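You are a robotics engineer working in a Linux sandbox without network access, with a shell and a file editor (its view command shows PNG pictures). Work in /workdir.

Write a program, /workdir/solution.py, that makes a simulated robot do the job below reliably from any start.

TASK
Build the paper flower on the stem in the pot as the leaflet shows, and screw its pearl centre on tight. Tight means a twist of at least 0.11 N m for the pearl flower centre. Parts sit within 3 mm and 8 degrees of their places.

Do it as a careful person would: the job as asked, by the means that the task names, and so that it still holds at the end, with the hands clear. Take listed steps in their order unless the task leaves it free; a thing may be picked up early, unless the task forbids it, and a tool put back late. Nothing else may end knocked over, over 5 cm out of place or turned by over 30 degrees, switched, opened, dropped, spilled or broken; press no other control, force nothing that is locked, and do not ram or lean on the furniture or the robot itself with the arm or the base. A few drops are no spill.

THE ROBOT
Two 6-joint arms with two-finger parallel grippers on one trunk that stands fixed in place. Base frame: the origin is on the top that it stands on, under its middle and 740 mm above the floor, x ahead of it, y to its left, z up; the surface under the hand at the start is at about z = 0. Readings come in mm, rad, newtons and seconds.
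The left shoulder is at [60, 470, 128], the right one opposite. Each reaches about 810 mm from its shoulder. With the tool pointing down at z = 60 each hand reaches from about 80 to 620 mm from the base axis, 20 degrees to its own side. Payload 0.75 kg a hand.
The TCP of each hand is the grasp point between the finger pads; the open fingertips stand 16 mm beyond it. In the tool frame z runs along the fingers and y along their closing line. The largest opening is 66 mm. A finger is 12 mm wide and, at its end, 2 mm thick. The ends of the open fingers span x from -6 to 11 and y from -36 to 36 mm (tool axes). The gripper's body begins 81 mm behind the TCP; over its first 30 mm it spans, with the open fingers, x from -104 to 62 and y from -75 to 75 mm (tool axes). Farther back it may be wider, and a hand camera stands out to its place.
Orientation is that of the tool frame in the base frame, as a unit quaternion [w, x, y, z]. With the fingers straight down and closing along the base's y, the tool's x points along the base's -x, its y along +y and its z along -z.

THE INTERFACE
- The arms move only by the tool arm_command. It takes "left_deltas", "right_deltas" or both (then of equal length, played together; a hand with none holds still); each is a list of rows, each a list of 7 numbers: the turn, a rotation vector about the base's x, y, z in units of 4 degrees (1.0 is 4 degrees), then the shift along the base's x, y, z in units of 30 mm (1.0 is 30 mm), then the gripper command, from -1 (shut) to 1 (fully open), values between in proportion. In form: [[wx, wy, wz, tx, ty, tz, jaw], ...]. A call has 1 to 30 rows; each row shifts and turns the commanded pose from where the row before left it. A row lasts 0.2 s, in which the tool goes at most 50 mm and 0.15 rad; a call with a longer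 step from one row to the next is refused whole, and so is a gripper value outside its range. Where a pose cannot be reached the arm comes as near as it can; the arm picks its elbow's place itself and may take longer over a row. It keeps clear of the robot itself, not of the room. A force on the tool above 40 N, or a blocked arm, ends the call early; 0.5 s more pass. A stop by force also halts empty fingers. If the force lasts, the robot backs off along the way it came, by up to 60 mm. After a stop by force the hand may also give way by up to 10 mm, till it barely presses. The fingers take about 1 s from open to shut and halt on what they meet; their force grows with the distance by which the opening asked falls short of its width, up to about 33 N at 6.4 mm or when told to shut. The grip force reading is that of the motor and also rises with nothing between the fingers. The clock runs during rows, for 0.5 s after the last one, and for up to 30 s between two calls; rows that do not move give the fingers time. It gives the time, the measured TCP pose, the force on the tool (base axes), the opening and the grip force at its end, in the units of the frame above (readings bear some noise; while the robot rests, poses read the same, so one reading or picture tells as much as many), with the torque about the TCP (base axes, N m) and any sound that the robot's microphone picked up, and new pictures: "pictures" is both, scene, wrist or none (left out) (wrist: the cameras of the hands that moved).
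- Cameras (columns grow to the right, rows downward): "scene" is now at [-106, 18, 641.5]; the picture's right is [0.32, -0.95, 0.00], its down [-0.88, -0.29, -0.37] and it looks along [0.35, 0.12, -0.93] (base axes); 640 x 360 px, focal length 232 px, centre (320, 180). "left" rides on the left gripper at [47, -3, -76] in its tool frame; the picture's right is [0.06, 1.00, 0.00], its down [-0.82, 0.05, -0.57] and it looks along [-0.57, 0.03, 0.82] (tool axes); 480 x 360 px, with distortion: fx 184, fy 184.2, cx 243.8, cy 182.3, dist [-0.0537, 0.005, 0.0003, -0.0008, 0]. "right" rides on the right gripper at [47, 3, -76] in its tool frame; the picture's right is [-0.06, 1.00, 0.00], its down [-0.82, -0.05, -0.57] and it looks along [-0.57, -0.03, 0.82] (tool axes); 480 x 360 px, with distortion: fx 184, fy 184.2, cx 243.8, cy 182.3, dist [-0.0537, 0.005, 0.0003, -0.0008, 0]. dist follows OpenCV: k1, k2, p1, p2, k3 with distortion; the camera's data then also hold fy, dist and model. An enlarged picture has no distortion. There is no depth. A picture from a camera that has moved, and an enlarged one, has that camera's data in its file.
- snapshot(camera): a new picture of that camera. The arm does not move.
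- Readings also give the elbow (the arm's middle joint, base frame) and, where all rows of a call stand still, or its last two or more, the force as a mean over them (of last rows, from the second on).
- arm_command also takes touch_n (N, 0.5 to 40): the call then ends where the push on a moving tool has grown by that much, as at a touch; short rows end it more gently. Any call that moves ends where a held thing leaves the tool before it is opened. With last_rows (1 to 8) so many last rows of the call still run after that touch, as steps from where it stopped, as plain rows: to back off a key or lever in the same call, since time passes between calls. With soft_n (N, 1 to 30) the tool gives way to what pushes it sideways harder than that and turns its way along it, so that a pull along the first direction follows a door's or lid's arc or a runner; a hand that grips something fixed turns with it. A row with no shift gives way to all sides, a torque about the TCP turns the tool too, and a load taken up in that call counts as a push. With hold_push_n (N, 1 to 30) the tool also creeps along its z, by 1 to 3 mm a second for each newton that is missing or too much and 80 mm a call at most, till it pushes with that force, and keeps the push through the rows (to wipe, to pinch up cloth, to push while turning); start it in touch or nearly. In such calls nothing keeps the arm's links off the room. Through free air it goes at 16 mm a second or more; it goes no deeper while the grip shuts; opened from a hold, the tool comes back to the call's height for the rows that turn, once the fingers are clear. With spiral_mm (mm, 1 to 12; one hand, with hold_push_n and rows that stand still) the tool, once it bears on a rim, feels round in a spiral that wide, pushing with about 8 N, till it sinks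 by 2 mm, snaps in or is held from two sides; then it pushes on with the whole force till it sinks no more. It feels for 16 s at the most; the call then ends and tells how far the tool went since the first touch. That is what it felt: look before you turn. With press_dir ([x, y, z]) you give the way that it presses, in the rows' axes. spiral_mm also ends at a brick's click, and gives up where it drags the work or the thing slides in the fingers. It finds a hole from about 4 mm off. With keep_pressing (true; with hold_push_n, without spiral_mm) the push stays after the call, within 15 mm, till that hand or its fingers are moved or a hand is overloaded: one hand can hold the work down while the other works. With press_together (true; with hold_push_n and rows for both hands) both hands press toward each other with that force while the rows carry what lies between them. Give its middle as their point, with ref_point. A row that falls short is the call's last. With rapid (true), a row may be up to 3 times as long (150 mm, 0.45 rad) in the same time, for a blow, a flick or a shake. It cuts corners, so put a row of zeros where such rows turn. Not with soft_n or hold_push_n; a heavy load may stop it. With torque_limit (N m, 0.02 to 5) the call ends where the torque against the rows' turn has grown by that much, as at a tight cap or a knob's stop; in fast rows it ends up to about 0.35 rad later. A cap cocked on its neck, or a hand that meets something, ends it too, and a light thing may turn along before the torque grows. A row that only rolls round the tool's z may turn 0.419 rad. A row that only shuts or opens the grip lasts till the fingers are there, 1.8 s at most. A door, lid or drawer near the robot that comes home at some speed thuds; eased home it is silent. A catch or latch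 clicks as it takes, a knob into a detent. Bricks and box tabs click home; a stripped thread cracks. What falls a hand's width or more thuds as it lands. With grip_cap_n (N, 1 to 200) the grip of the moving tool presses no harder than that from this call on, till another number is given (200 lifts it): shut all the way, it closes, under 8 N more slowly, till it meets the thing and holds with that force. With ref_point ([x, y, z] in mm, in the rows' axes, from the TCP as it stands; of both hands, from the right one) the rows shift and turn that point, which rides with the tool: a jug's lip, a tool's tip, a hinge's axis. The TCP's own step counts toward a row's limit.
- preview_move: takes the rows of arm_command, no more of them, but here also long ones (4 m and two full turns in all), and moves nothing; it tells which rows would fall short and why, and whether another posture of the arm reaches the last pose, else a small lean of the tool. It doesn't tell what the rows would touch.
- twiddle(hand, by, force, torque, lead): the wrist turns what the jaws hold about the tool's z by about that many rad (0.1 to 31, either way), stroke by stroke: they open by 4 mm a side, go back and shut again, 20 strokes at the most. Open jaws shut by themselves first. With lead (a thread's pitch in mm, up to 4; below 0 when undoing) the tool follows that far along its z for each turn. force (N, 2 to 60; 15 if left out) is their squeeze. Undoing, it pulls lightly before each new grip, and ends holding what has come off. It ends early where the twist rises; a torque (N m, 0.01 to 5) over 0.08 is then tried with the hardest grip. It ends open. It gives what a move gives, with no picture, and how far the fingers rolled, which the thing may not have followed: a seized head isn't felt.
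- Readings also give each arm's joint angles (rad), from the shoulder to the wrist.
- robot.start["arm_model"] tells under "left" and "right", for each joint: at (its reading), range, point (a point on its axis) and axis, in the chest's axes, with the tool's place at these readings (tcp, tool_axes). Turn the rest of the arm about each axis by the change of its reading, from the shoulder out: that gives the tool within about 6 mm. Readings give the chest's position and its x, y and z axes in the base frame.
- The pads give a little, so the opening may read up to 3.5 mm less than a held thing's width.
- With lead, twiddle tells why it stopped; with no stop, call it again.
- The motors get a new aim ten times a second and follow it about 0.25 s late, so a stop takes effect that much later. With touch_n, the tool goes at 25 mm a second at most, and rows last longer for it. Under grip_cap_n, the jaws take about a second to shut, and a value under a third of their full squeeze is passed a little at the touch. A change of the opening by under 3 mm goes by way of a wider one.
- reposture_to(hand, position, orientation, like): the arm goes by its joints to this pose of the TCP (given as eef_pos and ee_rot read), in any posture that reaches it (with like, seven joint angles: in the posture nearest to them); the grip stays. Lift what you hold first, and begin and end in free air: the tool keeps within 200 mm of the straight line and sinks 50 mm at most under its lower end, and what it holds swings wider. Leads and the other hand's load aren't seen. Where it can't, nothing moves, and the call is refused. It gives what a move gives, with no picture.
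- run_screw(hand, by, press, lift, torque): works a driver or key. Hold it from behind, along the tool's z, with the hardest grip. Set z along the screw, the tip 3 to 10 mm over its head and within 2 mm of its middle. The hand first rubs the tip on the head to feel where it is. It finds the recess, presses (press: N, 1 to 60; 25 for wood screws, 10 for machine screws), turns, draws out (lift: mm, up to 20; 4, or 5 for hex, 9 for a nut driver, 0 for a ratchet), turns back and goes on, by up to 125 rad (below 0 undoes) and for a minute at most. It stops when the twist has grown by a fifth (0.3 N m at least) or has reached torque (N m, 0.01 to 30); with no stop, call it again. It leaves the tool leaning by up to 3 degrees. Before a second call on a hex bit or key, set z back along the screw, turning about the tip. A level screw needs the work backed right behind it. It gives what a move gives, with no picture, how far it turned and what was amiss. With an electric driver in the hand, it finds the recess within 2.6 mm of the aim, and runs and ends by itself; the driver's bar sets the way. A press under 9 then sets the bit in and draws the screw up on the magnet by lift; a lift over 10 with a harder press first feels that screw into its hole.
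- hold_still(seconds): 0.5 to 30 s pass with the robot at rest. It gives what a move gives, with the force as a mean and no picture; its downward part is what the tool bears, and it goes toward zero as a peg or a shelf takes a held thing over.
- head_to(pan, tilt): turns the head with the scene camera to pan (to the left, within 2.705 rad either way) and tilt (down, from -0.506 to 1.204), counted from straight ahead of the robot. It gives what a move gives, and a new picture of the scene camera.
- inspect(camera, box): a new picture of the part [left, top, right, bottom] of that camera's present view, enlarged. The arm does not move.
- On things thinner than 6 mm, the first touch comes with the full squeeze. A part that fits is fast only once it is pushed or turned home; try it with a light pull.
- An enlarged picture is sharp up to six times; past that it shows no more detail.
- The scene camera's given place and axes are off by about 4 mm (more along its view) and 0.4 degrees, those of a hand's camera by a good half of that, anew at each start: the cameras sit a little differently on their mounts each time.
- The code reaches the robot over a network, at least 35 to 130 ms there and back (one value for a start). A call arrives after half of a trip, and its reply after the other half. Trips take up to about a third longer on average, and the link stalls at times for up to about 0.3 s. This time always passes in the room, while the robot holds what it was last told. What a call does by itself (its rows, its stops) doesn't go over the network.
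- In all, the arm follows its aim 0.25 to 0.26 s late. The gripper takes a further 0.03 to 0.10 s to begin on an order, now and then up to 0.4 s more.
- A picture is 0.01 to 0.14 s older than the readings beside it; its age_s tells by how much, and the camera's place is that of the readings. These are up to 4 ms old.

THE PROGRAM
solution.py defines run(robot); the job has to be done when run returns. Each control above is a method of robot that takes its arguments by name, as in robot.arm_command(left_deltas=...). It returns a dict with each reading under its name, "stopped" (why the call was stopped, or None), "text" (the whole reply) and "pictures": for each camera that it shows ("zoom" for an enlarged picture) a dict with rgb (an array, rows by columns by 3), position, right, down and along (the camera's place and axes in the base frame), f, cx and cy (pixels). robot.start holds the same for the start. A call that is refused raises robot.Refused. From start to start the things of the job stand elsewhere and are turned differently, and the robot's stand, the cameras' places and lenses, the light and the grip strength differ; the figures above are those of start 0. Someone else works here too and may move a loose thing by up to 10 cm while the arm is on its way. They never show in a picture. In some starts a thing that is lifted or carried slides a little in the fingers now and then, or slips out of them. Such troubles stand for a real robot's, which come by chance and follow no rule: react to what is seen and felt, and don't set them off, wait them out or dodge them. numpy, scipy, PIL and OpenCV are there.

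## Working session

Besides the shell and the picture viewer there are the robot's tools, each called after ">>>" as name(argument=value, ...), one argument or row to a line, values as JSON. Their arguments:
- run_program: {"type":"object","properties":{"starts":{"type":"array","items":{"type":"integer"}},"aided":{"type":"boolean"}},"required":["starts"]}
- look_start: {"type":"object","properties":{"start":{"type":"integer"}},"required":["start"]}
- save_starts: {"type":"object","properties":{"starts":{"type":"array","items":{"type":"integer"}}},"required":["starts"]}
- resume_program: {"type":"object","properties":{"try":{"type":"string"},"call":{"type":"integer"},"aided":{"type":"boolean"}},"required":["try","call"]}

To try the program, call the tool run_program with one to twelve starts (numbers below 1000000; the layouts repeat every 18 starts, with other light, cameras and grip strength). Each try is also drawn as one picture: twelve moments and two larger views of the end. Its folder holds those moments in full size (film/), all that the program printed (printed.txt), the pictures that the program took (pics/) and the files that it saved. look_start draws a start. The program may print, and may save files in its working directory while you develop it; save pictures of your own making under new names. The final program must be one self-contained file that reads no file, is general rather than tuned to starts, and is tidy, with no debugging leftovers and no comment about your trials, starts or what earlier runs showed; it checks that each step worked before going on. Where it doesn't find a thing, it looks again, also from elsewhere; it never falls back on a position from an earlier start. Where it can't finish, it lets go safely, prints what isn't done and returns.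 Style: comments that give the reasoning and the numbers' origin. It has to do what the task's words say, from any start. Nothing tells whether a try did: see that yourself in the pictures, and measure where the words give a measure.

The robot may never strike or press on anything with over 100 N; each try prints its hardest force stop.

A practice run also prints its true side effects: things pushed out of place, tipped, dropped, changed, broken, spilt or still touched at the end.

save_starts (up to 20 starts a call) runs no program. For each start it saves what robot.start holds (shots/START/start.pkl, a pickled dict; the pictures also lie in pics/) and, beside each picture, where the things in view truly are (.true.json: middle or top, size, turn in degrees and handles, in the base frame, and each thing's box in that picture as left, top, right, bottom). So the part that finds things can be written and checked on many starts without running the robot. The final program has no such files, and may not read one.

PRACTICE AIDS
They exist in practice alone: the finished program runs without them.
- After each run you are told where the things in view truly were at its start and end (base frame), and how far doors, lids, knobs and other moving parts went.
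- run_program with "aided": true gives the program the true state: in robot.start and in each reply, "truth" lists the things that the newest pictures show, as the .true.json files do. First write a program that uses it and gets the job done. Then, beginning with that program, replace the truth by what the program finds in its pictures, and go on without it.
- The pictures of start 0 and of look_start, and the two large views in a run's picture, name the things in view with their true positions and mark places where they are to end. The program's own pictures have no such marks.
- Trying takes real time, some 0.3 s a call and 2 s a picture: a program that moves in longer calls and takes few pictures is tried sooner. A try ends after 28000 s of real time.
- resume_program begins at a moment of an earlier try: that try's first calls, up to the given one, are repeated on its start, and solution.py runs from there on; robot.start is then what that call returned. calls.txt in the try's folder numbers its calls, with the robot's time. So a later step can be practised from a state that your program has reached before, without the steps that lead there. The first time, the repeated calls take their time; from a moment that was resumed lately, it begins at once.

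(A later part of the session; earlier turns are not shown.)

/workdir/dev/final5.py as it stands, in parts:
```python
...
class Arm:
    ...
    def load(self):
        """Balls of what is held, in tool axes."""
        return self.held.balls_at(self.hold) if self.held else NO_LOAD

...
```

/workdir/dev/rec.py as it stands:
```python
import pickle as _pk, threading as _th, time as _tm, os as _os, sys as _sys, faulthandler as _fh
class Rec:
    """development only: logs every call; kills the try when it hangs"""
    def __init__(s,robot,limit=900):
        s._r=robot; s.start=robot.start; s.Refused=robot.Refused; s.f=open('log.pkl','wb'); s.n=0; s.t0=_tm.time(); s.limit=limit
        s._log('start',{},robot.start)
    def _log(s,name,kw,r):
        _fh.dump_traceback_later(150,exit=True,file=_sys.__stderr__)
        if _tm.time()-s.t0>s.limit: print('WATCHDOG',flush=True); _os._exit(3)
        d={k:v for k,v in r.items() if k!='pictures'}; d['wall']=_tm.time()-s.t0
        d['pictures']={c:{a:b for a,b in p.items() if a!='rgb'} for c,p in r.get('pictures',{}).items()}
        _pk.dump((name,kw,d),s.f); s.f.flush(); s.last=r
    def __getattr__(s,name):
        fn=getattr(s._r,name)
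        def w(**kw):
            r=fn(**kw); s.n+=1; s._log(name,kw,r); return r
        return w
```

View /workdir/runs/076_start102/film.png

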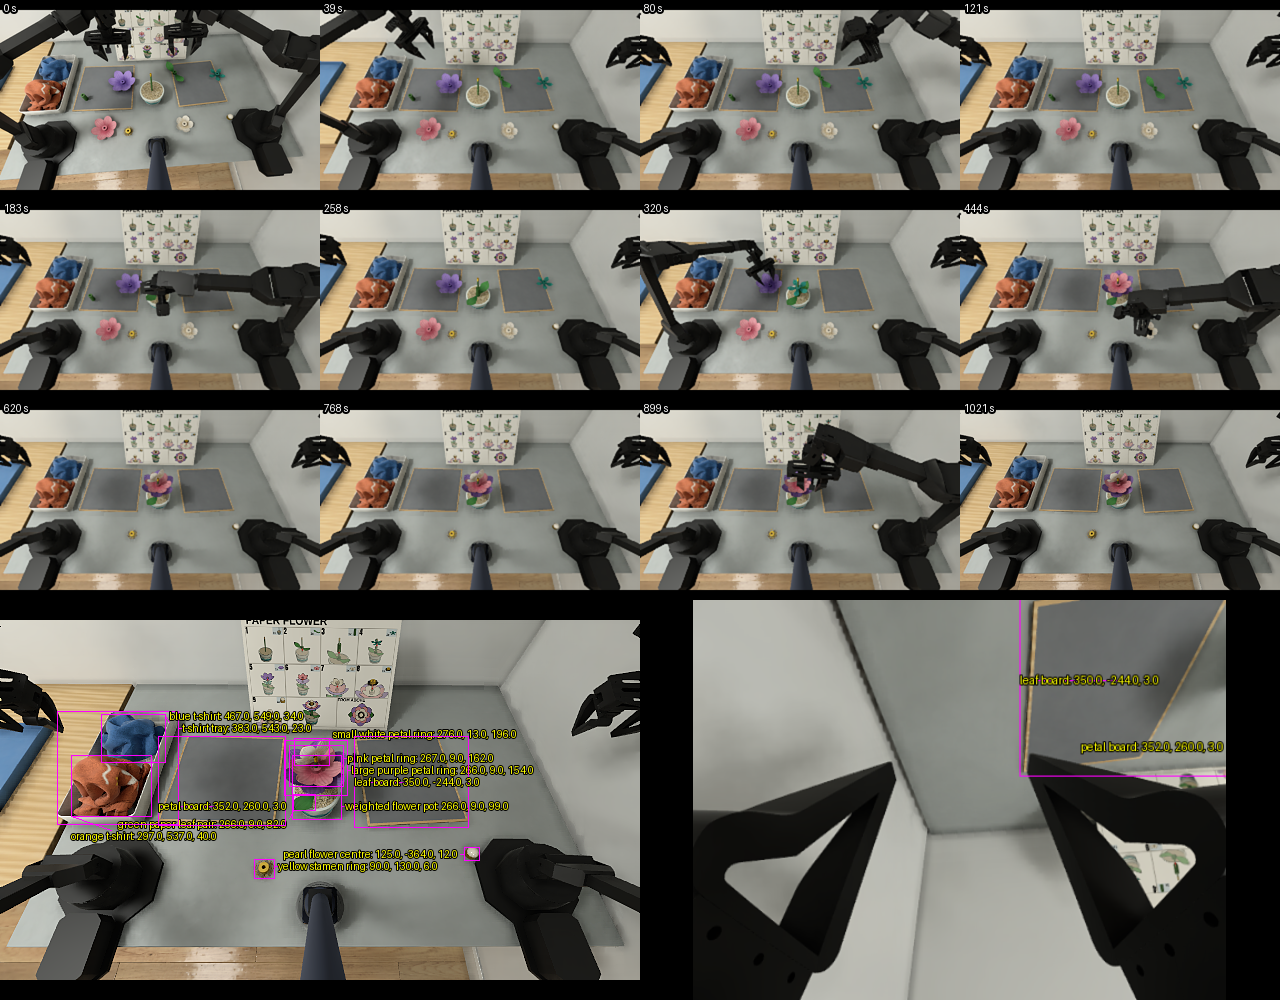

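```bash
cd /workdir && awk '$2>440 && $2<560' runs/076_start102/calls.txt | awk '{printf "%s %s %s | ", $1,$2,$4} END{print ""}' | cut -c1-2500; ls runs/076_start102/pics/*.png | sed 's/.*\///' | awk -F_ '$1>=440 && $1<=560' | tr '\n' ' '; cat mont.py; cat src/50_survey.py
```

```text
319 444.3 arm_command | 320 444.4 inspect | 321 446.5 arm_command | 322 447.5 arm_command | 323 447.6 inspect | 324 449.3 arm_command | 325 450.3 arm_command | 326 451.6 arm_command | 327 452.6 arm_command | 328 453.6 arm_command | 329 454.6 arm_command | 330 455.6 arm_command | 331 456.6 arm_command | 332 457.6 arm_command | 333 458.6 arm_command | 334 459.7 arm_command | 335 460.7 arm_command | 336 461.9 arm_command | 337 466.2 arm_command | 338 471.5 arm_command | 339 472.3 arm_command | 340 473.8 arm_command | 341 474.8 arm_command | 342 481.5 arm_command | 343 482.3 arm_command | 344 482.4 inspect | 345 482.8 inspect | 346 483.0 inspect | 347 483.1 inspect | 348 483.3 inspect | 349 483.5 inspect | 350 483.9 inspect | 351 484.0 inspect | 352 484.1 inspect | 353 484.2 inspect | 354 485.9 inspect | 355 486.2 inspect | 356 486.6 inspect | 357 486.9 inspect | 358 489.8 inspect | 359 490.0 inspect | 360 490.3 inspect | 361 492.0 inspect | 362 492.4 inspect | 363 492.8 inspect | 364 493.1 inspect | 365 499.6 arm_command | 366 499.7 snapshot | 367 501.3 inspect | 368 501.6 inspect | 369 505.5 arm_command | 370 509.1 arm_command | 371 509.2 snapshot | 372 510.9 inspect | 373 514.8 arm_command | 374 519.5 arm_command | 375 519.6 inspect | 376 523.3 arm_command | 377 527.8 arm_command | 378 527.9 inspect | 379 528.3 inspect | 380 528.5 inspect | 381 528.6 inspect | 382 528.8 inspect | 383 529.0 inspect | 384 529.4 inspect | 385 529.5 inspect | 386 529.6 inspect | 387 529.8 inspect | 388 531.3 inspect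 | 389 531.7 inspect | 390 532.1 inspect | 391 532.4 inspect | 392 535.3 inspect | 393 535.5 inspect | 394 535.9 inspect | 395 536.2 inspect | 396 536.3 inspect | 397 536.5 inspect | 398 536.6 inspect | 399 538.2 inspect | 400 538.6 inspect | 401 538.9 inspect | 402 539.3 inspect | 403 545.0 arm_command | 404 545.2 snapshot | 405 546.6 inspect | 406 547.0 inspect | 407 550.3 arm_command | 408 553.1 arm_command | 409 553.3 snapshot | 410 554.9 inspect | 411 555.2 inspect | 412 558.3 arm_command | 
440_zoom.png 441_zoom.png 442_zoom.png 443_zoom.png 444_zoom.png 446_left.png 447_zoom.png 448_zoom.png 451_left.png 452_zoom.png 453_zoom.png 457_right.png 458_zoom.png 459_zoom.png 462_right.png 463_zoom.png 464_zoom.png 465_zoom.png 469_left.png 470_zoom.png 473_right.png 474_zoom.png 477_right.png 478_zoom.png 481_left.png 483_zoom.png 484_zoom.png 485_zoom.png 486_zoom.png 487_zoom.png 488_zoom.png 490_zoom.png 491_zoom.png 492_zoom.png 493_zoom.png 494_zoom.png 495_zoom.png 496_zoom.png 497_zoom.png 498_zoom.png 499_zoom.png 500_zoom.png 501_zoom.png 502_zoom.png 503_zoom.png 504_zoom.png 506_left.png 509_left.png 510_zoom.png 513_right.png 514_zoom.png 516_zoom.png 519_right.png 520_zoom.png 523_left.png 524_zoom.png 527_right.png 528_zoom.png 531_right.png 532_zoom.png 536_zoom.png 539_zoom.png 540_zoom.png 541_zoom.png 542_zoom.png 543_zoom.png 544_zoom.png 545_zoom.png 546_zoom.png 547_zoom.png 548_zoom.png 549_zoom.png 550_zoom.png 551_zoom.png 552_zoom.png 553_zoom.png 554_zoom.png 555_zoom.png 556_zoom.png 557_zoom.png 558_zoom.png 559_zoom.png 560_zoom.png import sys,cv2,numpy as np
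def mont(files,out,cols=3,w=None,label=True):
    ims=[cv2.imread(f) if isinstance(f,str) else f for f in files]
    if w: ims=[cv2.resize(i,(w,int(i.shape[0]*w/i.shape[1])),interpolation=cv2.INTER_AREA if w<i.shape[1] else cv2.INTER_CUBIC) for i in ims]
    H=max(i.shape[0] for i in ims);W=max(i.shape[1] for i in ims)
    rows=(len(ims)+cols-1)//cols
    M=np.zeros((rows*H,cols*W,3),np.uint8)
    for k,i in enumerate(ims):
        y,x=k//cols*H,k%cols*W
        M[y:y+i.shape[0],x:x+i.shape[1]]=i
        if label and isinstance(files[k],str): cv2.putText(M,files[k].split('/')[-1][:-4],(x+3,y+14),0,0.45,(0,0,255),1)
    cv2.imwrite(out,M)
if __name__=='__main__':
    mont(sys.argv[4:],sys.argv[1],int(sys.argv[2]),int(sys.argv[3]) or None)


# ------------------------------------------------------------------------------------------------
# Keeping track of where everything is
# ------------------------------------------------------------------------------------------------

SURE = 0.55  # least quality of a fit: true ones have 0.7 and more, chance gives under 0.45
SURE_ON_STEM = 0.42  # petals hide one another, and make a poor background
LOOSE = [0.2, 0.2, 0.2, 5, 5, 3]  # spreads (see fit_outline) for a thing that lies about,
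PERCHED = [0.2, 0.2, 0.2, 8, 8, 0.5]  # for one that lies at a given height,
UPRIGHT = [0.004, 0.004, 0.2, 5, 5, 1]  # and for one that is also known to be upright


def seat_of(part):
    """Height of a part's lower face in the finished flower."""
    return SOIL_TOP + sum(below.height for below in PARTS[:PARTS.index(part)])


def level_grid(z):
    """Points at that height all over the bench, 3 mm apart."""
    return np.stack(np.meshgrid(np.arange(-60, 690, 3.0), np.arange(-620, 560, 3.0), [z], indexing="ij"), -1)[:, :, 0]


class Survey:
    """Finds the things with the head's camera and, where that fails, with the hands' cameras."""

    def __init__(self, eyes, calibration, room):
        self.eyes, self.calibration, self.room = eyes, calibration, room
        self.random = np.random.default_rng(0)
        self.stack = []  # the parts that are on the stem
        self.places = {}  # where the loose parts were last seen
        self.handled = set()  # those of them that have been in a hand
        self.pot = None  # where its foot was last seen
        self.leaf_yaw = 0.0  # the way the first leaf points
        self.uncovered = None  # that yaw and a plan of the gravel, from before the petals hid the leaves
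        self.overview = []  # the head's latest pictures of the whole bench

    def stand_back(self):
        """Clear the head's view. Anything may have moved since it last looked."""
        for arm in sorted(self.room.arms.values(), key=lambda arm: -arm.tool[2, 3]):
            arm.park()
        self.overview = []

    def calibrate(self):
        """One look at the boards by the head, then nine by each hand from different postures."""
        calibration = self.calibration
        calibration.reset()  # if this is a second attempt, a board may have been moved since the first
        # Until the stem is seen, the arms keep above all of the ground that both of them reach.
        self.room.things[FLOWER[0]] = np.array([[300, -30, 220, 0, STEM_TOP]])
        self.stand_back()
        view = self.eyes.turn_head(0, 1.05)
        if not (calibration.find_boards(view) and calibration.add(view)):
            raise Setback("the two boards are not to be seen")
        self.room.boxes = np.r_[WALLS, NEIGHBOUR + calibration.board_poses()[0][:3, 3] * [0, 1, 0]]
        self.find_leaflet()
        for arm, board in zip(self.room.arms.values(), calibration.board_poses()):
            good = 0
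            for _ in range(20):
                target = board[:3, 3] * [1, self.random.uniform(0, 1), 1]
                if good < 9 and self.look_at(arm, target, self.random.uniform(300, 420), (5, 35)):
                    if arm.hand not in calibration.fingertips:
                        self.sight_fingers(arm)
                    good += calibration.add(self.eyes.snapshot(arm.hand))
            if good < 6:
                raise Setback(f"the {arm.hand} hand's camera does not make out the boards")
            arm.park()

    def sight_fingers(self, arm):
        """Where the fingertips show in the picture fixes the camera's seat on the hand."""
        view = self.eyes.zoom_on(arm.hand, apply(arm.tool, FINGERTIPS), arm.width / 2 + 10)
        fit = fit_outline([view], Fingers(arm.width), arm.tool, [0.003] * 3 + [3] * 3, (8, 4, 1.5, 0.6))
        if fit.quality > SURE:
            self.calibration.fingertips[arm.hand] = apply(inverse(view.pose) @ fit.pose, FINGERTIPS)

    def bench_views(self):
        if not self.overview:
            self.overview = [self.eyes.zoom("scene", list(itertools.product(xs, ys, [0])))
                             for xs in ((-40, 320), (260, 620)) for ys in ((-560, 10), (-50, 480))]
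        return self.overview

    def find_leaflet(self):
        """By the purple in its pictures: steps 5 and 7 and the ring of the view from above."""
        view = self.eyes.zoom("scene", list(itertools.product((470, 640), (-470, 300), (0, 200))))
        purple = blur(view.layer((PURPLE.colour[0], 0.25)), 3)
        rings = [(-126, 42, 28, 3), (-126, 42, 14, -2), (-126, 42, 40, -1), (152, 143, 7, 1), (-50, 103, 7, 0.3)]
        points = np.concatenate([circle(radius, 0, 8)[:, ::-1] + [0, y, z] for y, z, radius, _ in rings])
        weights = np.repeat([weight for *_, weight in rings], 8) / 8
        x, y, yaw = np.meshgrid(np.arange(440, 640, 5), np.arange(-340, 200, 5), np.arange(-15, 16, 1.5) * DEG)
        poses = shift(x.ravel(), y.ravel()) @ turn(2, yaw.ravel()) @ LEAFLET_STAND
        scores = np.concatenate([sample(purple, view.project(apply(batch, points))) @ weights
                                 for batch in np.array_split(poses, 20)])
        if scores.max() < 0.4:
            raise Setback("the leaflet is not to be seen")
        self.room.leaflet = poses[scores.argmax()]

    def guesses(self, shape, point):
        """The poses that the shape may have near this point, and their spread."""
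        if shape is POT:
            return [shift(*point[:2])], UPRIGHT
        if shape in self.stack:
            yaws = np.arange(0, 360 / shape.fold, 8) * DEG
            return list(shift(*point[:2], seat_of(shape)) @ turn(2, yaws)), UPRIGHT
        spot = shift(*point[:2], self.calibration.floor(point))
        return [spot @ shape.lying(attitude) for attitude in shape.attitudes()], LOOSE

    def sight(self, camera, shape, point):
        """A close look for the shape near this point."""
        poses, spread = self.guesses(shape, point)
        radius = 130 if shape is POT else 1.2 * shape.span + 25
        view = self.eyes.zoom_on(camera, apply(poses[0], shape.middle), radius)
        shown = Covered(shape) if shape in self.stack[:-1] else shape
        return recognise(view, shown, poses, 15 + shape.span / 3, spread)

    def examine(self, camera, shape, point):
        sighting = self.sight(camera, shape, point)
        return sighting if sighting.quality > (SURE_ON_STEM if shape in self.stack else SURE) else None

    def search(self, views, shape):
        """Examine the likeliest places in these views, best first."""
        loose = shape is not POT and shape not in self.stack
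        grid = level_grid(apply(self.guesses(shape, np.zeros(3))[0][0], shape.middle)[2])
        spots = np.concatenate([grid, np.zeros_like(grid[..., :1])], -1)[..., None, :]
        allowed = self.room.gap(spots, (*HANDS, shape) if loose else (*HANDS, *self.room.things)) > -3
        ranked, points = [], list(blobs(views, shape, grid, allowed, 6))
        if not loose and self.pot is not None:  # what lies on a ring spoils its patch of colour
            points += list(self.pot + circle(75, grid[0, 0, 2], 7))
        for point in points:
            view = min(views, key=lambda view: abs(view.project(point) / view.size - 0.5).max())
            ranked.append(coarse_search(view, shape, self.guesses(shape, point)[0], 15 + shape.span / 2)[0])
        for guess in sorted(ranked, key=lambda guess: -guess.quality)[:3]:
            sighting = guess.quality > 0.15 and self.examine(guess.view.camera, shape, apply(guess.pose, shape.middle))
            if sighting:
                return sighting
        return None

    def look_at(self, arm, target, distance, slant, count=3):
        """Bring a hand's camera to that distance from the target, slant degrees (from, to) off the vertical.
        Of count random clear postures it takes the nearest. Tells whether it got there."""
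        first, second = turn(2, self.random.uniform(-np.pi, np.pi, (2, 200)))
        tools = (shift(*target) @ first @ turn(1, self.random.uniform(*slant, 200) * DEG) @ second
                 @ shift(z=distance) @ turn(1, np.pi) @ shift(*-self.calibration.mount(arm.hand)[:3, 3]))
        postures = arm.joints_for(tools)
        postures = postures[arm.clearance(postures) > 25][:count]
        try:
            arm.travel(min(postures, key=lambda q: norm(q - arm.q), default=arm.q))
        except Setback:
            return False
        return len(postures) > 0

    def sight_perched(self, part):
        """A part that was dropped may have landed on the soil, on the leaves or in the topmost petals."""
        levels = [SOIL_TOP, SOIL_TOP + 14] + [seat_of(part) + z for z in (0, 14, 28) if CALYX in self.stack]
        attitudes = part.attitudes() + [lean @ attitude for lean in tilts(35 * DEG, 8) for attitude in part.attitudes()
                                        if tilt_of(attitude) < DEG]
        view = self.eyes.zoom_on("scene", self.pot + UP * (levels[0] + levels[-1]) / 2, POT_RADIUS + part.span + 20)
        sightings = [recognise(view, part, [shift(*self.pot + UP * z) @ part.lying(attitude) for attitude in attitudes],
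                               POT_RADIUS, PERCHED) for z in levels]
        return max(sightings, key=lambda sighting: sighting.quality)

    def glance(self, shape, last):
        """The head looks where the thing last was, then all over the bench, and on the flower."""
        sighting = last is not None and self.examine("scene", shape, last) or self.search(self.bench_views(), shape)
        if shape in self.handled and shape not in self.stack:
            perched = self.sight_perched(shape)
            if perched.quality > (sighting.quality if sighting else SURE):
                return perched
        return sighting

    def find(self, shape, last):
        """If the head does not see the thing, the hands look for it from above."""
        sighting = self.glance(shape, last)
        spots = [[x, y, 0] for x in (440, 150) for y in (-20, -280, 260)]
        for spot in np.array(([] if last is None else [last] * 2) + spots, float):
            if sighting:
                break
            arm = self.room.arms["left" if spot[1] > 0 else "right"]
            if self.look_at(arm, spot * [1, 1, 0], 330, (0, 30)):
                sighting = self.search([self.eyes.snapshot(arm.hand)], shape)
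            self.stand_back()
        if not sighting:
            raise Setback(f"the {shape.name} is nowhere to be seen")
        return sighting

    def find_part(self, part):
        sighting = self.find(part, self.places.get(part))
        self.note_part(part, sighting.pose)
        return sighting

    def note_part(self, part, pose):
        self.places[part] = apply(pose, part.middle)
        self.room.things[part] = np.array([[x, y, radius, 0, z + radius] for x, y, z, radius in part.balls_at(pose)])

    @property
    def thread(self):
        return Thread(seat_of(PARTS[len(self.stack)]))

    def find_pot(self):
        """By the widest ring of petals on it or, before there is one, by its gravel. While the brass end
        of the stem stands out from what is round it, that tells the place best."""
        marker = PURPLE if PURPLE in self.stack else CALYX if CALYX in self.stack else POT
        self.note_pot(self.find(marker, self.pot).pose[:3, 3])
        if STAMENS not in self.stack:
            view = self.eyes.zoom_on("scene", self.pot + Thread.middle, 25)
            end = recognise(view, self.thread, [shift(*self.pot)], 9, [1e-4] * 3 + [2, 2, 0.01])
            if end.quality > SURE:
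                self.note_pot(end.pose[:3, 3])
        if self.stack:
            self.sight_leaves()
            self.note_pot(self.pot)

    def sight_leaves(self):
        """Once petals hide half of their outline, that is up to 4 degrees off. From then on, the gravel tells
        how far the pot has turned since they showed in full."""
        view = self.eyes.zoom_on("scene", self.pot + UP * (SOIL_TOP + 10), LEAVES.span + 10)
        poses, _ = self.guesses(LEAVES, self.pot)
        leaves = recognise(view, Covered(LEAVES), poses, 4, [1e-4, 1e-4, 0.2, 0.5, 0.5, 0.01])
        if leaves.quality > 0.3:
            self.leaf_yaw += wrap(yaw_of(leaves.pose) - self.leaf_yaw, np.pi)
        if PURPLE not in self.stack:
            self.uncovered = self.leaf_yaw, self.sight_gravel()
        else:
            yaw, gravel = self.uncovered
            self.leaf_yaw = yaw - self.pot_turn(gravel, yaw - self.leaf_yaw)

    def sight_gravel(self):
        """A plan of the soil in half-millimetre cells, in which only its grain is left."""
        view = self.eyes.zoom_on("scene", self.pot + POT.middle, POT_RADIUS + 15)
        steps = np.arange(-64, 64, 0.5)
        grid = np.stack(np.meshgrid(steps, steps, [SOIL_TOP]), -1)[:, :, 0]
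        plan = sample(np.log(view.rgb.mean(2) + 20), view.project(self.pot + grid))
        grain = blur(plan, 1) - blur(plan, 4)
        return grain / np.sqrt(blur(grain ** 2, 8) + 0.001) * (norm(grid[..., :2], axis=-1) < SOIL_RADIUS - 2)

    def pot_turn(self, before, guess):
        """How far the pot has turned clockwise since that plan of its gravel was made; the guess, if it is hidden.
        The right turn scores up to 0.9, any other about 0.1."""
        now, size, degrees = self.sight_gravel(), len(before), round(guess / DEG) + np.arange(-20.0, 21)
        turned = (cv2.warpAffine(before, cv2.getRotationMatrix2D((size / 2, size / 2), angle, 1), (size, size))
                  for angle in degrees)
        scores = [cv2.matchTemplate(now, plan[24:-24, 24:-24], cv2.TM_CCORR_NORMED).max() for plan in turned]
        return degrees[np.argmax(scores)] * DEG if max(scores) > 0.1 + np.median(scores) else guess

    def sight_topmost(self, camera):
        """The pose of the part that was put on last, if it shows in its place. One that hangs too high seems to
        stand off the stem by about as much; the pearl does so by 7 mm before it is screwed down."""
        part = self.stack[-1]
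        sighting = self.sight(camera, part, self.pot)
        leeway = 5 + 7 * (part is PEARL) + 3 * (camera in HANDS)
        centred = norm((sighting.pose[:3, 3] - self.pot)[:2]) < leeway
        return sighting.pose if centred and sighting.quality > SURE_ON_STEM else None

    def check_stack(self):
        """The same, by the head or else by a hand. If the part is not in its place, it counts as loose again."""
        try:
            self.find_pot()
            pose = self.sight_topmost("scene")
            for arm in self.room.arms.values():
                if pose is None and self.look_at(arm, self.pot + UP * seat_of(self.stack[-1]), 260, (20, 50)):
                    pose = self.sight_topmost(arm.hand)
                    self.stand_back()
            if pose is None:
                raise Setback(f"the {self.stack[-1].name} is not in its place on the stem")
        except Setback:
            self.stack.pop()
            raise
        return pose

    def take_stock(self):
        """Where everything is now, for keeping clear of it. What the head misses is sought when its turn comes."""
        self.stand_back()
        self.find_leaflet()
        self.find_pot()
        for part in PARTS[len(self.stack):]:
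            if all(arm.held is not part for arm in self.room.arms.values()):
                sighting = self.glance(part, self.places.get(part))
                if sighting:
                    self.note_part(part, sighting.pose)

    def note_pot(self, place, coming=()):
        """Its bulk is that of the flower so far, and of the parts that are about to come."""
        self.pot = place * [1, 1, 0]
        x, y, _ = place
        bloom = []
        for part in (*self.stack, *coming):
            seat = seat_of(part)
            if part is LEAVES and self.uncovered:
                balls = part.balls_at(shift(x, y, seat) @ turn(2, self.leaf_yaw))
                bloom += [[*centre, radius, seat, z + radius] for *centre, z, radius in balls]
            else:
                bloom.append([x, y, part.span, seat, seat + (part.balls[:, 2] + part.balls[:, 3]).max()])
        pot = [[x, y, POT_RADIUS, 0, SOIL_TOP - 5], [x, y, STEM_RADIUS, 0, STEM_TOP]]  # fingers may touch the soil
        self.room.things.update(zip(FLOWER, (np.array(pot), np.reshape(bloom, (-1, 5)))))
```

```bash
cd /workdir && ls runs/076_start102/pics/*.png | sed 's/.*\///' | awk -F_ '$1>=318 && $1<=400' | tr '\n' ' '; P=runs/076_start102/pics; ./py mont.py m1.png 5 320 $(ls $P/*.png | awk -F'[/_]' '$5>=325 && $5<=392' | tail -36)
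```

```text
330_zoom.png 331_zoom.png 335_zoom.png 338_zoom.png 351_zoom.png 352_zoom.png 353_zoom.png 354_zoom.png 355_zoom.png 356_zoom.png 359_zoom.png 362_zoom.png 384_zoom.png 385_zoom.png 386_zoom.png 387_zoom.png 388_zoom.png 389_zoom.png 390_zoom.png 391_zoom.png 392_zoom.png 393_zoom.png 394_zoom.png 395_zoom.png 396_zoom.png 397_zoom.png 398_zoom.png 399_zoom.png 400_zoom.png 
```

View /workdir/m1.png

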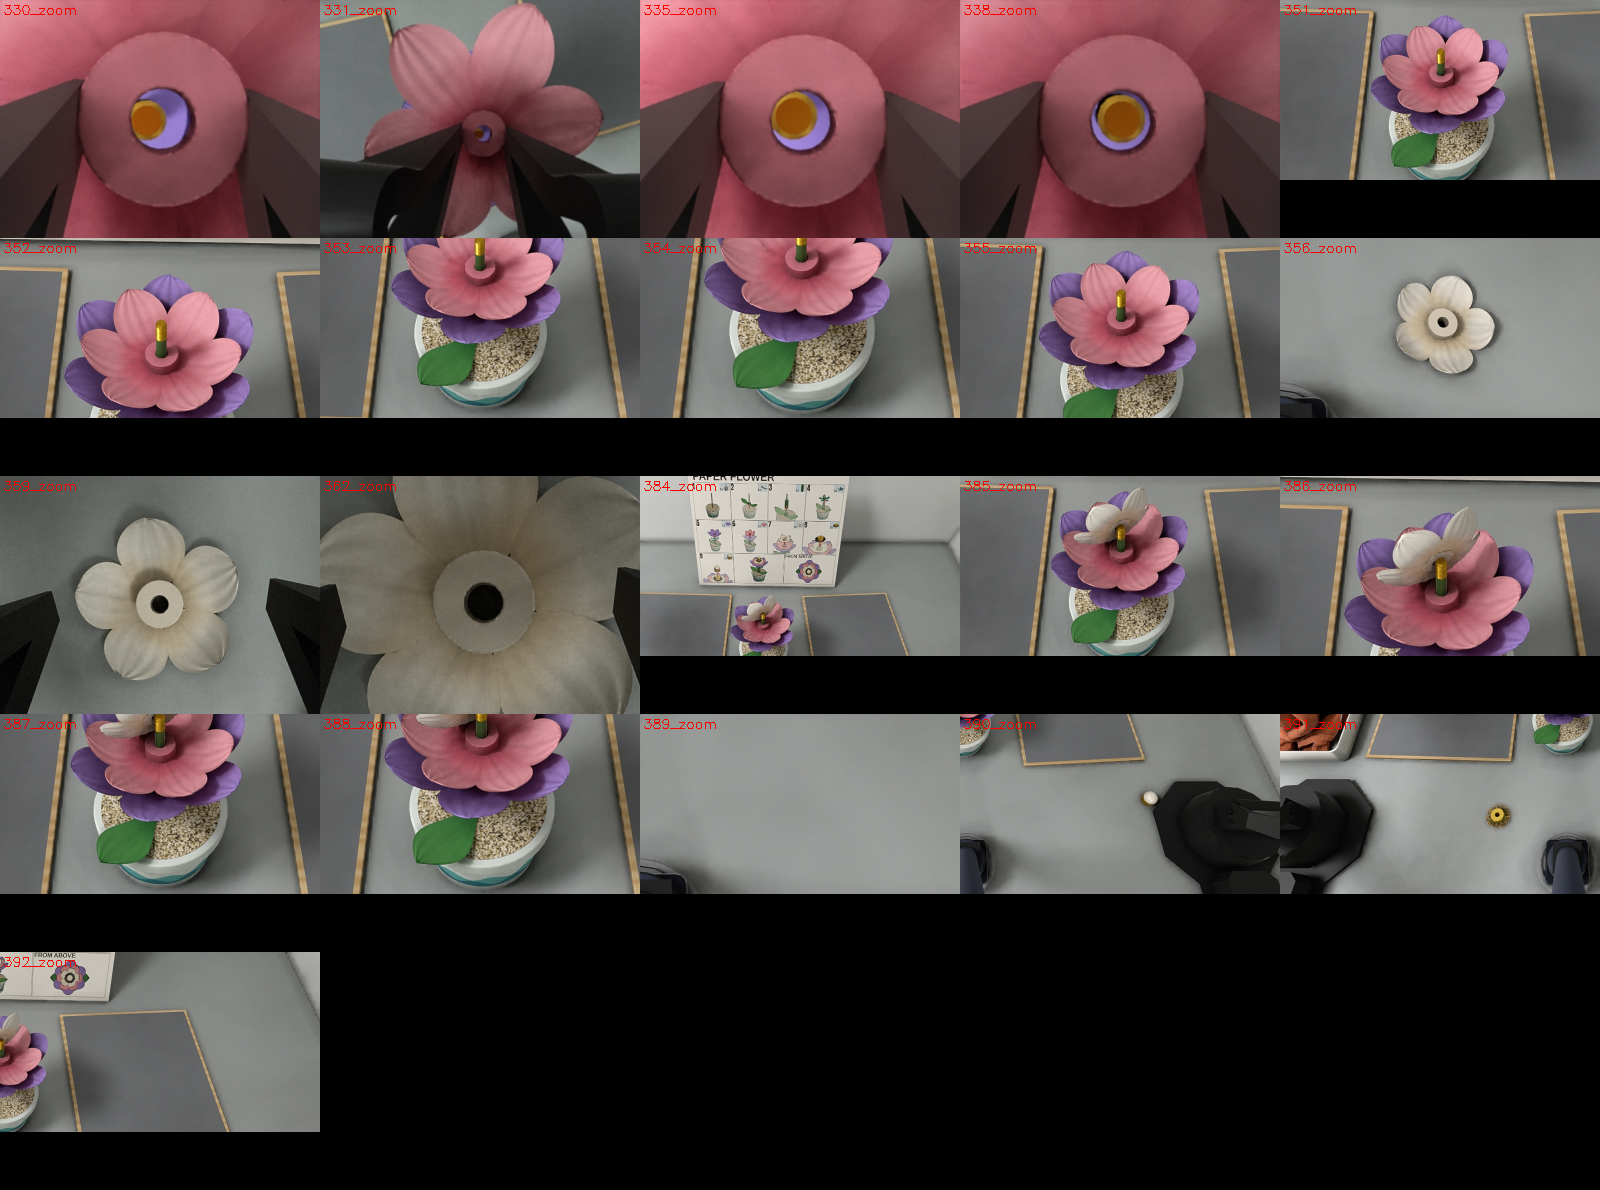

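```bash
cd /workdir && cat b.sh; ls dev; wc -l dev/drop.py dev/full.py dev/rec.py 2>/dev/null; cat dev/full.py dev/drop.py; grep -n "^FALLEN\|^def tilts\|^def recognise\|^def coarse_search\|def attitudes\|def lying" -A12 src/*.py | cut -c1-170 | head -150
```

```text
#!/bin/bash
cd /workdir; cat dev/rec.py src/*.py dev/trace.py dev/$1.py > solution.py; python -m py_compile solution.py; date
aims.py
al.py
base0.py
cal_6.pkl
calls.py
depth.py
drop.py
far.py
final2.py
final3.py
final4.py
final5.py
full.py
grips.py
guard.py
hubs.pkl
hubs.py
kin0.py
landed.py
lift.py
meas.py
moves.py
odd.py
offline.py
petals.py
probe91.py
pv.py
pv2.py
r91.py
rec.py
res.py
res2.py
seat.py
sl.py
slips.py
src_028
src_039
src_042
src_049
src_final1
src_final2
src_final3
src_final4
src_final5
stam.py
t1.py
t10.py
t11.py
t12.py
t2.py
t3.py
t4.py
t5.py
t6.py
t7.py
t8.py
t9.py
trace.py
tri.py
twist.py
tx.py
yaws.py
  25 dev/drop.py
   2 dev/full.py
  17 dev/rec.py
  44 total
def run(robot):
    robot=_R[0]=Rec(robot,3600);_run(robot)
_run=run
def _all(job):
    job.eyes.snapshot('scene')
    return '; '.join(f"{t['name'].split()[0][:4]}{t['name'].split()[1][:2]}{t['centre']} t{t.get('tilt')}" for t in _R[0].last.get('truth',[]) if 'shirt' not in t['name'] and 'board' not in t['name'] and 'leaflet' not in t['name'])
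def arm_drops(robot,which,lo=0,hi=1,times=1):
    rng=np.random.default_rng(int(abs(robot.start['left_eef_pos'][0])*1000)+int(_tm.time()));done=[]
    bts=Job.bring_to_stem
    def w(s,arm):
        p=arm.held
        if done.count(p)>=times or PARTS.index(p) not in which: return bts(s,arm)
        done.append(p);fm=arm.free_move
        def fm2(path):
            sh=rng.uniform(lo,hi);k=max(int(sh*len(path)),1);del arm.free_move
            fm(path[:k]);arm.opening=2*p.radius+6;arm.follow(path[min(k,len(path)-1):k+3]);arm.set_opening(0)
            tr('DROP',p.name,f'{sh:.2f}',(arm.tool@arm.hold)[:3,3],'pot',s.survey.pot)
            s.withdraw();tr('LANDED',_all(s));save(s,f'd{PARTS.index(p)}{done.count(p)}')
            raise Setback('dropped on purpose')
        arm.free_move=fm2
        return bts(s,arm)
    Job.bring_to_stem=w
def run(robot):
    robot=_R[0]=Rec(robot,3000);arm_drops(robot,range(8),0,0.75)
    Job.screw_on=lambda s:None
    global ATTEMPTS;ATTEMPTS=4
    _run(robot)
src/40_shapes.py:14:FALLEN = 45 * DEG  # a part that tilts by more lies on its side or on its head
src/40_shapes.py-15-
src/40_shapes.py-16-# A piece of outline: points, points just ahead of them (anticlockwise round the inside, as the eye
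src/40_shapes.py-17-# sees it), the inside's colour (None: brighter than outside), and how true the model is there (mm).
src/40_shapes.py-18-Line = namedtuple("Line", "points ahead colour spread")
src/40_shapes.py-19-Sighting = namedtuple("Sighting", "pose quality view")
src/40_shapes.py-20-
src/40_shapes.py-21-
src/40_shapes.py-22-def rim(radius, z, count, colour, spread, sense=1):
src/40_shapes.py-23-    points = circle(radius, z, count)
src/40_shapes.py-24-    return Line(points, apply(turn(2, 0.01 * sense), points), colour, spread)
src/40_shapes.py-25-
src/40_shapes.py-26-
--
src/40_shapes.py:50:def tilts(angle, count):
src/40_shapes.py-51-    """Tilts by that angle toward so many sides."""
src/40_shapes.py-52-    return [turn(2, heading) @ turn(1, angle) @ turn(2, -heading) for heading in np.arange(count) * 2 * np.pi / count]
src/40_shapes.py-53-
src/40_shapes.py-54-
src/40_shapes.py-55-class Part:
src/40_shapes.py-56-    """A loose part. Its own z runs up its hole, from the lower face."""
src/40_shapes.py-57-
src/40_shapes.py-58-    radius = height = 12.0  # of the hub, by which it is held
src/40_shapes.py-59-    fold = 1  # it looks the same so many times in a turn
src/40_shapes.py-60-    cell = 1.2  # grain of the coarse search (mm)
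src/40_shapes.py-61-
src/40_shapes.py-62-    def __init__(self, name, colour, span):
--
src/40_shapes.py:78:    def lying(self, attitude):
src/40_shapes.py-79-        """Its pose, so turned, on a level surface through the origin."""
src/40_shapes.py-80-        lowest = apply(attitude, lathe([(self.radius, 0), (self.radius, self.height)]) - self.middle)[:, 2].min()
src/40_shapes.py-81-        return shift(z=-lowest) @ attitude @ shift(*-self.middle)
src/40_shapes.py-82-
src/40_shapes.py-83-    def end_face(self, eye):
src/40_shapes.py-84-        """Hole and edge of the end that shows."""
src/40_shapes.py-85-        z, sense = (self.height, 1) if eye[2] > self.height / 2 else (0, -1)
src/40_shapes.py-86-        if abs(unit(eye - UP * z)[2]) < 0.3:
src/40_shapes.py-87-            return []
src/40_shapes.py-88-        return [rim(HOLE, z, 32, None, 0.1, -sense), rim(self.radius, z, 48, None, 0.1, sense)]
src/40_shapes.py-89-
src/40_shapes.py-90-
--
src/40_shapes.py:112:    def attitudes(self):
src/40_shapes.py-113-        return [lean @ turn(2, yaw) for lean in [np.eye(4), turn(0, np.pi)] + tilts(16 * DEG, 6)
src/40_shapes.py-114-                for yaw in np.arange(0, 360 / self.fold, 10) * DEG]
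src/40_shapes.py-115-
src/40_shapes.py-116-
src/40_shapes.py-117-class Sleeve(Part):
src/40_shapes.py-118-    radius, height, fold = 10.0, 45.0, 360
src/40_shapes.py-119-    balls = np.array([[0, 0, z, 13] for z in (8, 22, 37)], float)
src/40_shapes.py-120-
src/40_shapes.py-121-    def lines(self, eye):
src/40_shapes.py-122-        face = self.end_face(eye)  # it is brighter than the wall, but not than the bench behind it
src/40_shapes.py-123-        return (face[:1] + [piece(edge, edge.points[:, :2] @ eye[:2] > 200) for edge in face[1:]]
src/40_shapes.py-124-                + [silhouette(lathe([(10, 0), (10, 45)]), eye, 70, self.colour, 0.2)])
--
src/40_shapes.py:126:    def attitudes(self):
src/40_shapes.py-127-        return [np.eye(4)] + tilts(15 * DEG, 6) + tilts(90 * DEG, 24)[:12]
src/40_shapes.py-128-
src/40_shapes.py-129-
src/40_shapes.py-130-class Pearl(Part):
src/40_shapes.py-131-    """A white dome on a twelve-sided gold band. Its y runs across two of the flats."""
src/40_shapes.py-132-
src/40_shapes.py-133-    radius, height, fold, cell = 13.5, 13.6, 12, 0.8
src/40_shapes.py-134-    balls = np.array([[0, 0, 10, 17]], float)
src/40_shapes.py-135-    BAND = apply(turn(2, 15 * DEG), lathe([(13.2, 0), (14, 0.8), (14, height)], 12))
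src/40_shapes.py-136-    DOME = lathe([(12.8 * np.cos(angle), 14.2 + 11 * np.sin(angle)) for angle in np.arange(0, 90, 6) * DEG], 64)
src/40_shapes.py-137-
src/40_shapes.py-138-    def lines(self, eye):
--
src/40_shapes.py:145:    def attitudes(self):
src/40_shapes.py-146-        return [np.eye(4), turn(2, 15 * DEG)] + tilts(20 * DEG, 8) + tilts(90 * DEG, 16)
src/40_shapes.py-147-
src/40_shapes.py-148-
src/40_shapes.py-149-class Uncoloured:
src/40_shapes.py-150-    """A shape against a background that may have any colour, also its own."""
src/40_shapes.py-151-
src/40_shapes.py-152-    def __init__(self, shape):
src/40_shapes.py-153-        self.shape, self.middle = shape, shape.middle
src/40_shapes.py-154-
src/40_shapes.py-155-    def lines(self, eye):
src/40_shapes.py-156-        return [line._replace(colour=ANY) for line in self.shape.lines(eye)]
src/40_shapes.py-157-
--
src/40_shapes.py:239:def coarse_search(view, shape, poses, reach):
src/40_shapes.py-240-    """Slide each of these poses up to reach across a level plan of the view. Best first."""
src/40_shapes.py-241-    centre, cell = apply(poses[0], shape.middle), shape.cell
src/40_shapes.py-242-
src/40_shapes.py-243-    def on_plan(pose, points):
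src/40_shapes.py-244-        return (view.on_level(view.project(apply(pose, points)), centre[2]) - centre)[:, :2] / cell
src/40_shapes.py-245-
src/40_shapes.py-246-    outlines = [[(line.colour, on_plan(pose, line.points), on_plan(pose, line.ahead))
src/40_shapes.py-247-                 for line in outline_of(shape, pose, view)] for pose in poses]
src/40_shapes.py-248-    size = int(max(abs(points).max() for outline in outlines for _, points, _ in outline)) + 4
src/40_shapes.py-249-    slack = int(reach / cell)
src/40_shapes.py-250-    steps = np.arange(-size - slack, size + slack + 1) * cell
src/40_shapes.py-251-    pixels = view.project(centre + np.stack(np.meshgrid(steps, steps, 0, indexing="ij"), -1)[:, :, 0])
--
src/40_shapes.py:315:def recognise(view, shape, poses, reach, spread):
src/40_shapes.py-316-    """The best fit near any of these poses. A fallen thing is the less likely reading of a picture."""
src/40_shapes.py-317-    fits = [fit_outline([view], shape, guess.pose, spread) for guess in coarse_search(view, shape, poses, reach)[:4]]
src/40_shapes.py-318-    return max(fits, key=lambda fit: fit.quality - 0.04 * (tilt_of(fit.pose) > FALLEN))
src/40_shapes.py-319-
src/40_shapes.py-320-
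src/40_shapes.py-321-def blobs(views, shape, grid, allowed, count):
src/40_shapes.py-322-    """Points of a level grid round which the views show a patch of the shape's colour and size."""
src/40_shapes.py-323-    width = 0.65 * shape.span / norm(grid[1, 0] - grid[0, 0])
src/40_shapes.py-324-    plan = np.zeros(grid.shape[:2], np.float32)
src/40_shapes.py-325-    for view in views:
src/40_shapes.py-326-        pixels = view.project(grid)
src/40_shapes.py-327-        shown = view.inside(pixels, 1) & (sample(cv2.dilate(view.black, disc(1)), pixels) == 0)
```

```bash
cd /workdir && P=runs/076_start102/pics; ./py mont.py m1.png 6 260 $(ls $P/*.png | awk -F'[/_]' '$5>=405 && $5<=535' | while read f; do j=${f%.png}.json; ./py -c "
import json,sys
d=json.load(open('$j'));p=d.get('position') or d.get('pos')
print('$f') if p[0]>-50 else None"; done | head -42)
```

```text
(no output)
```

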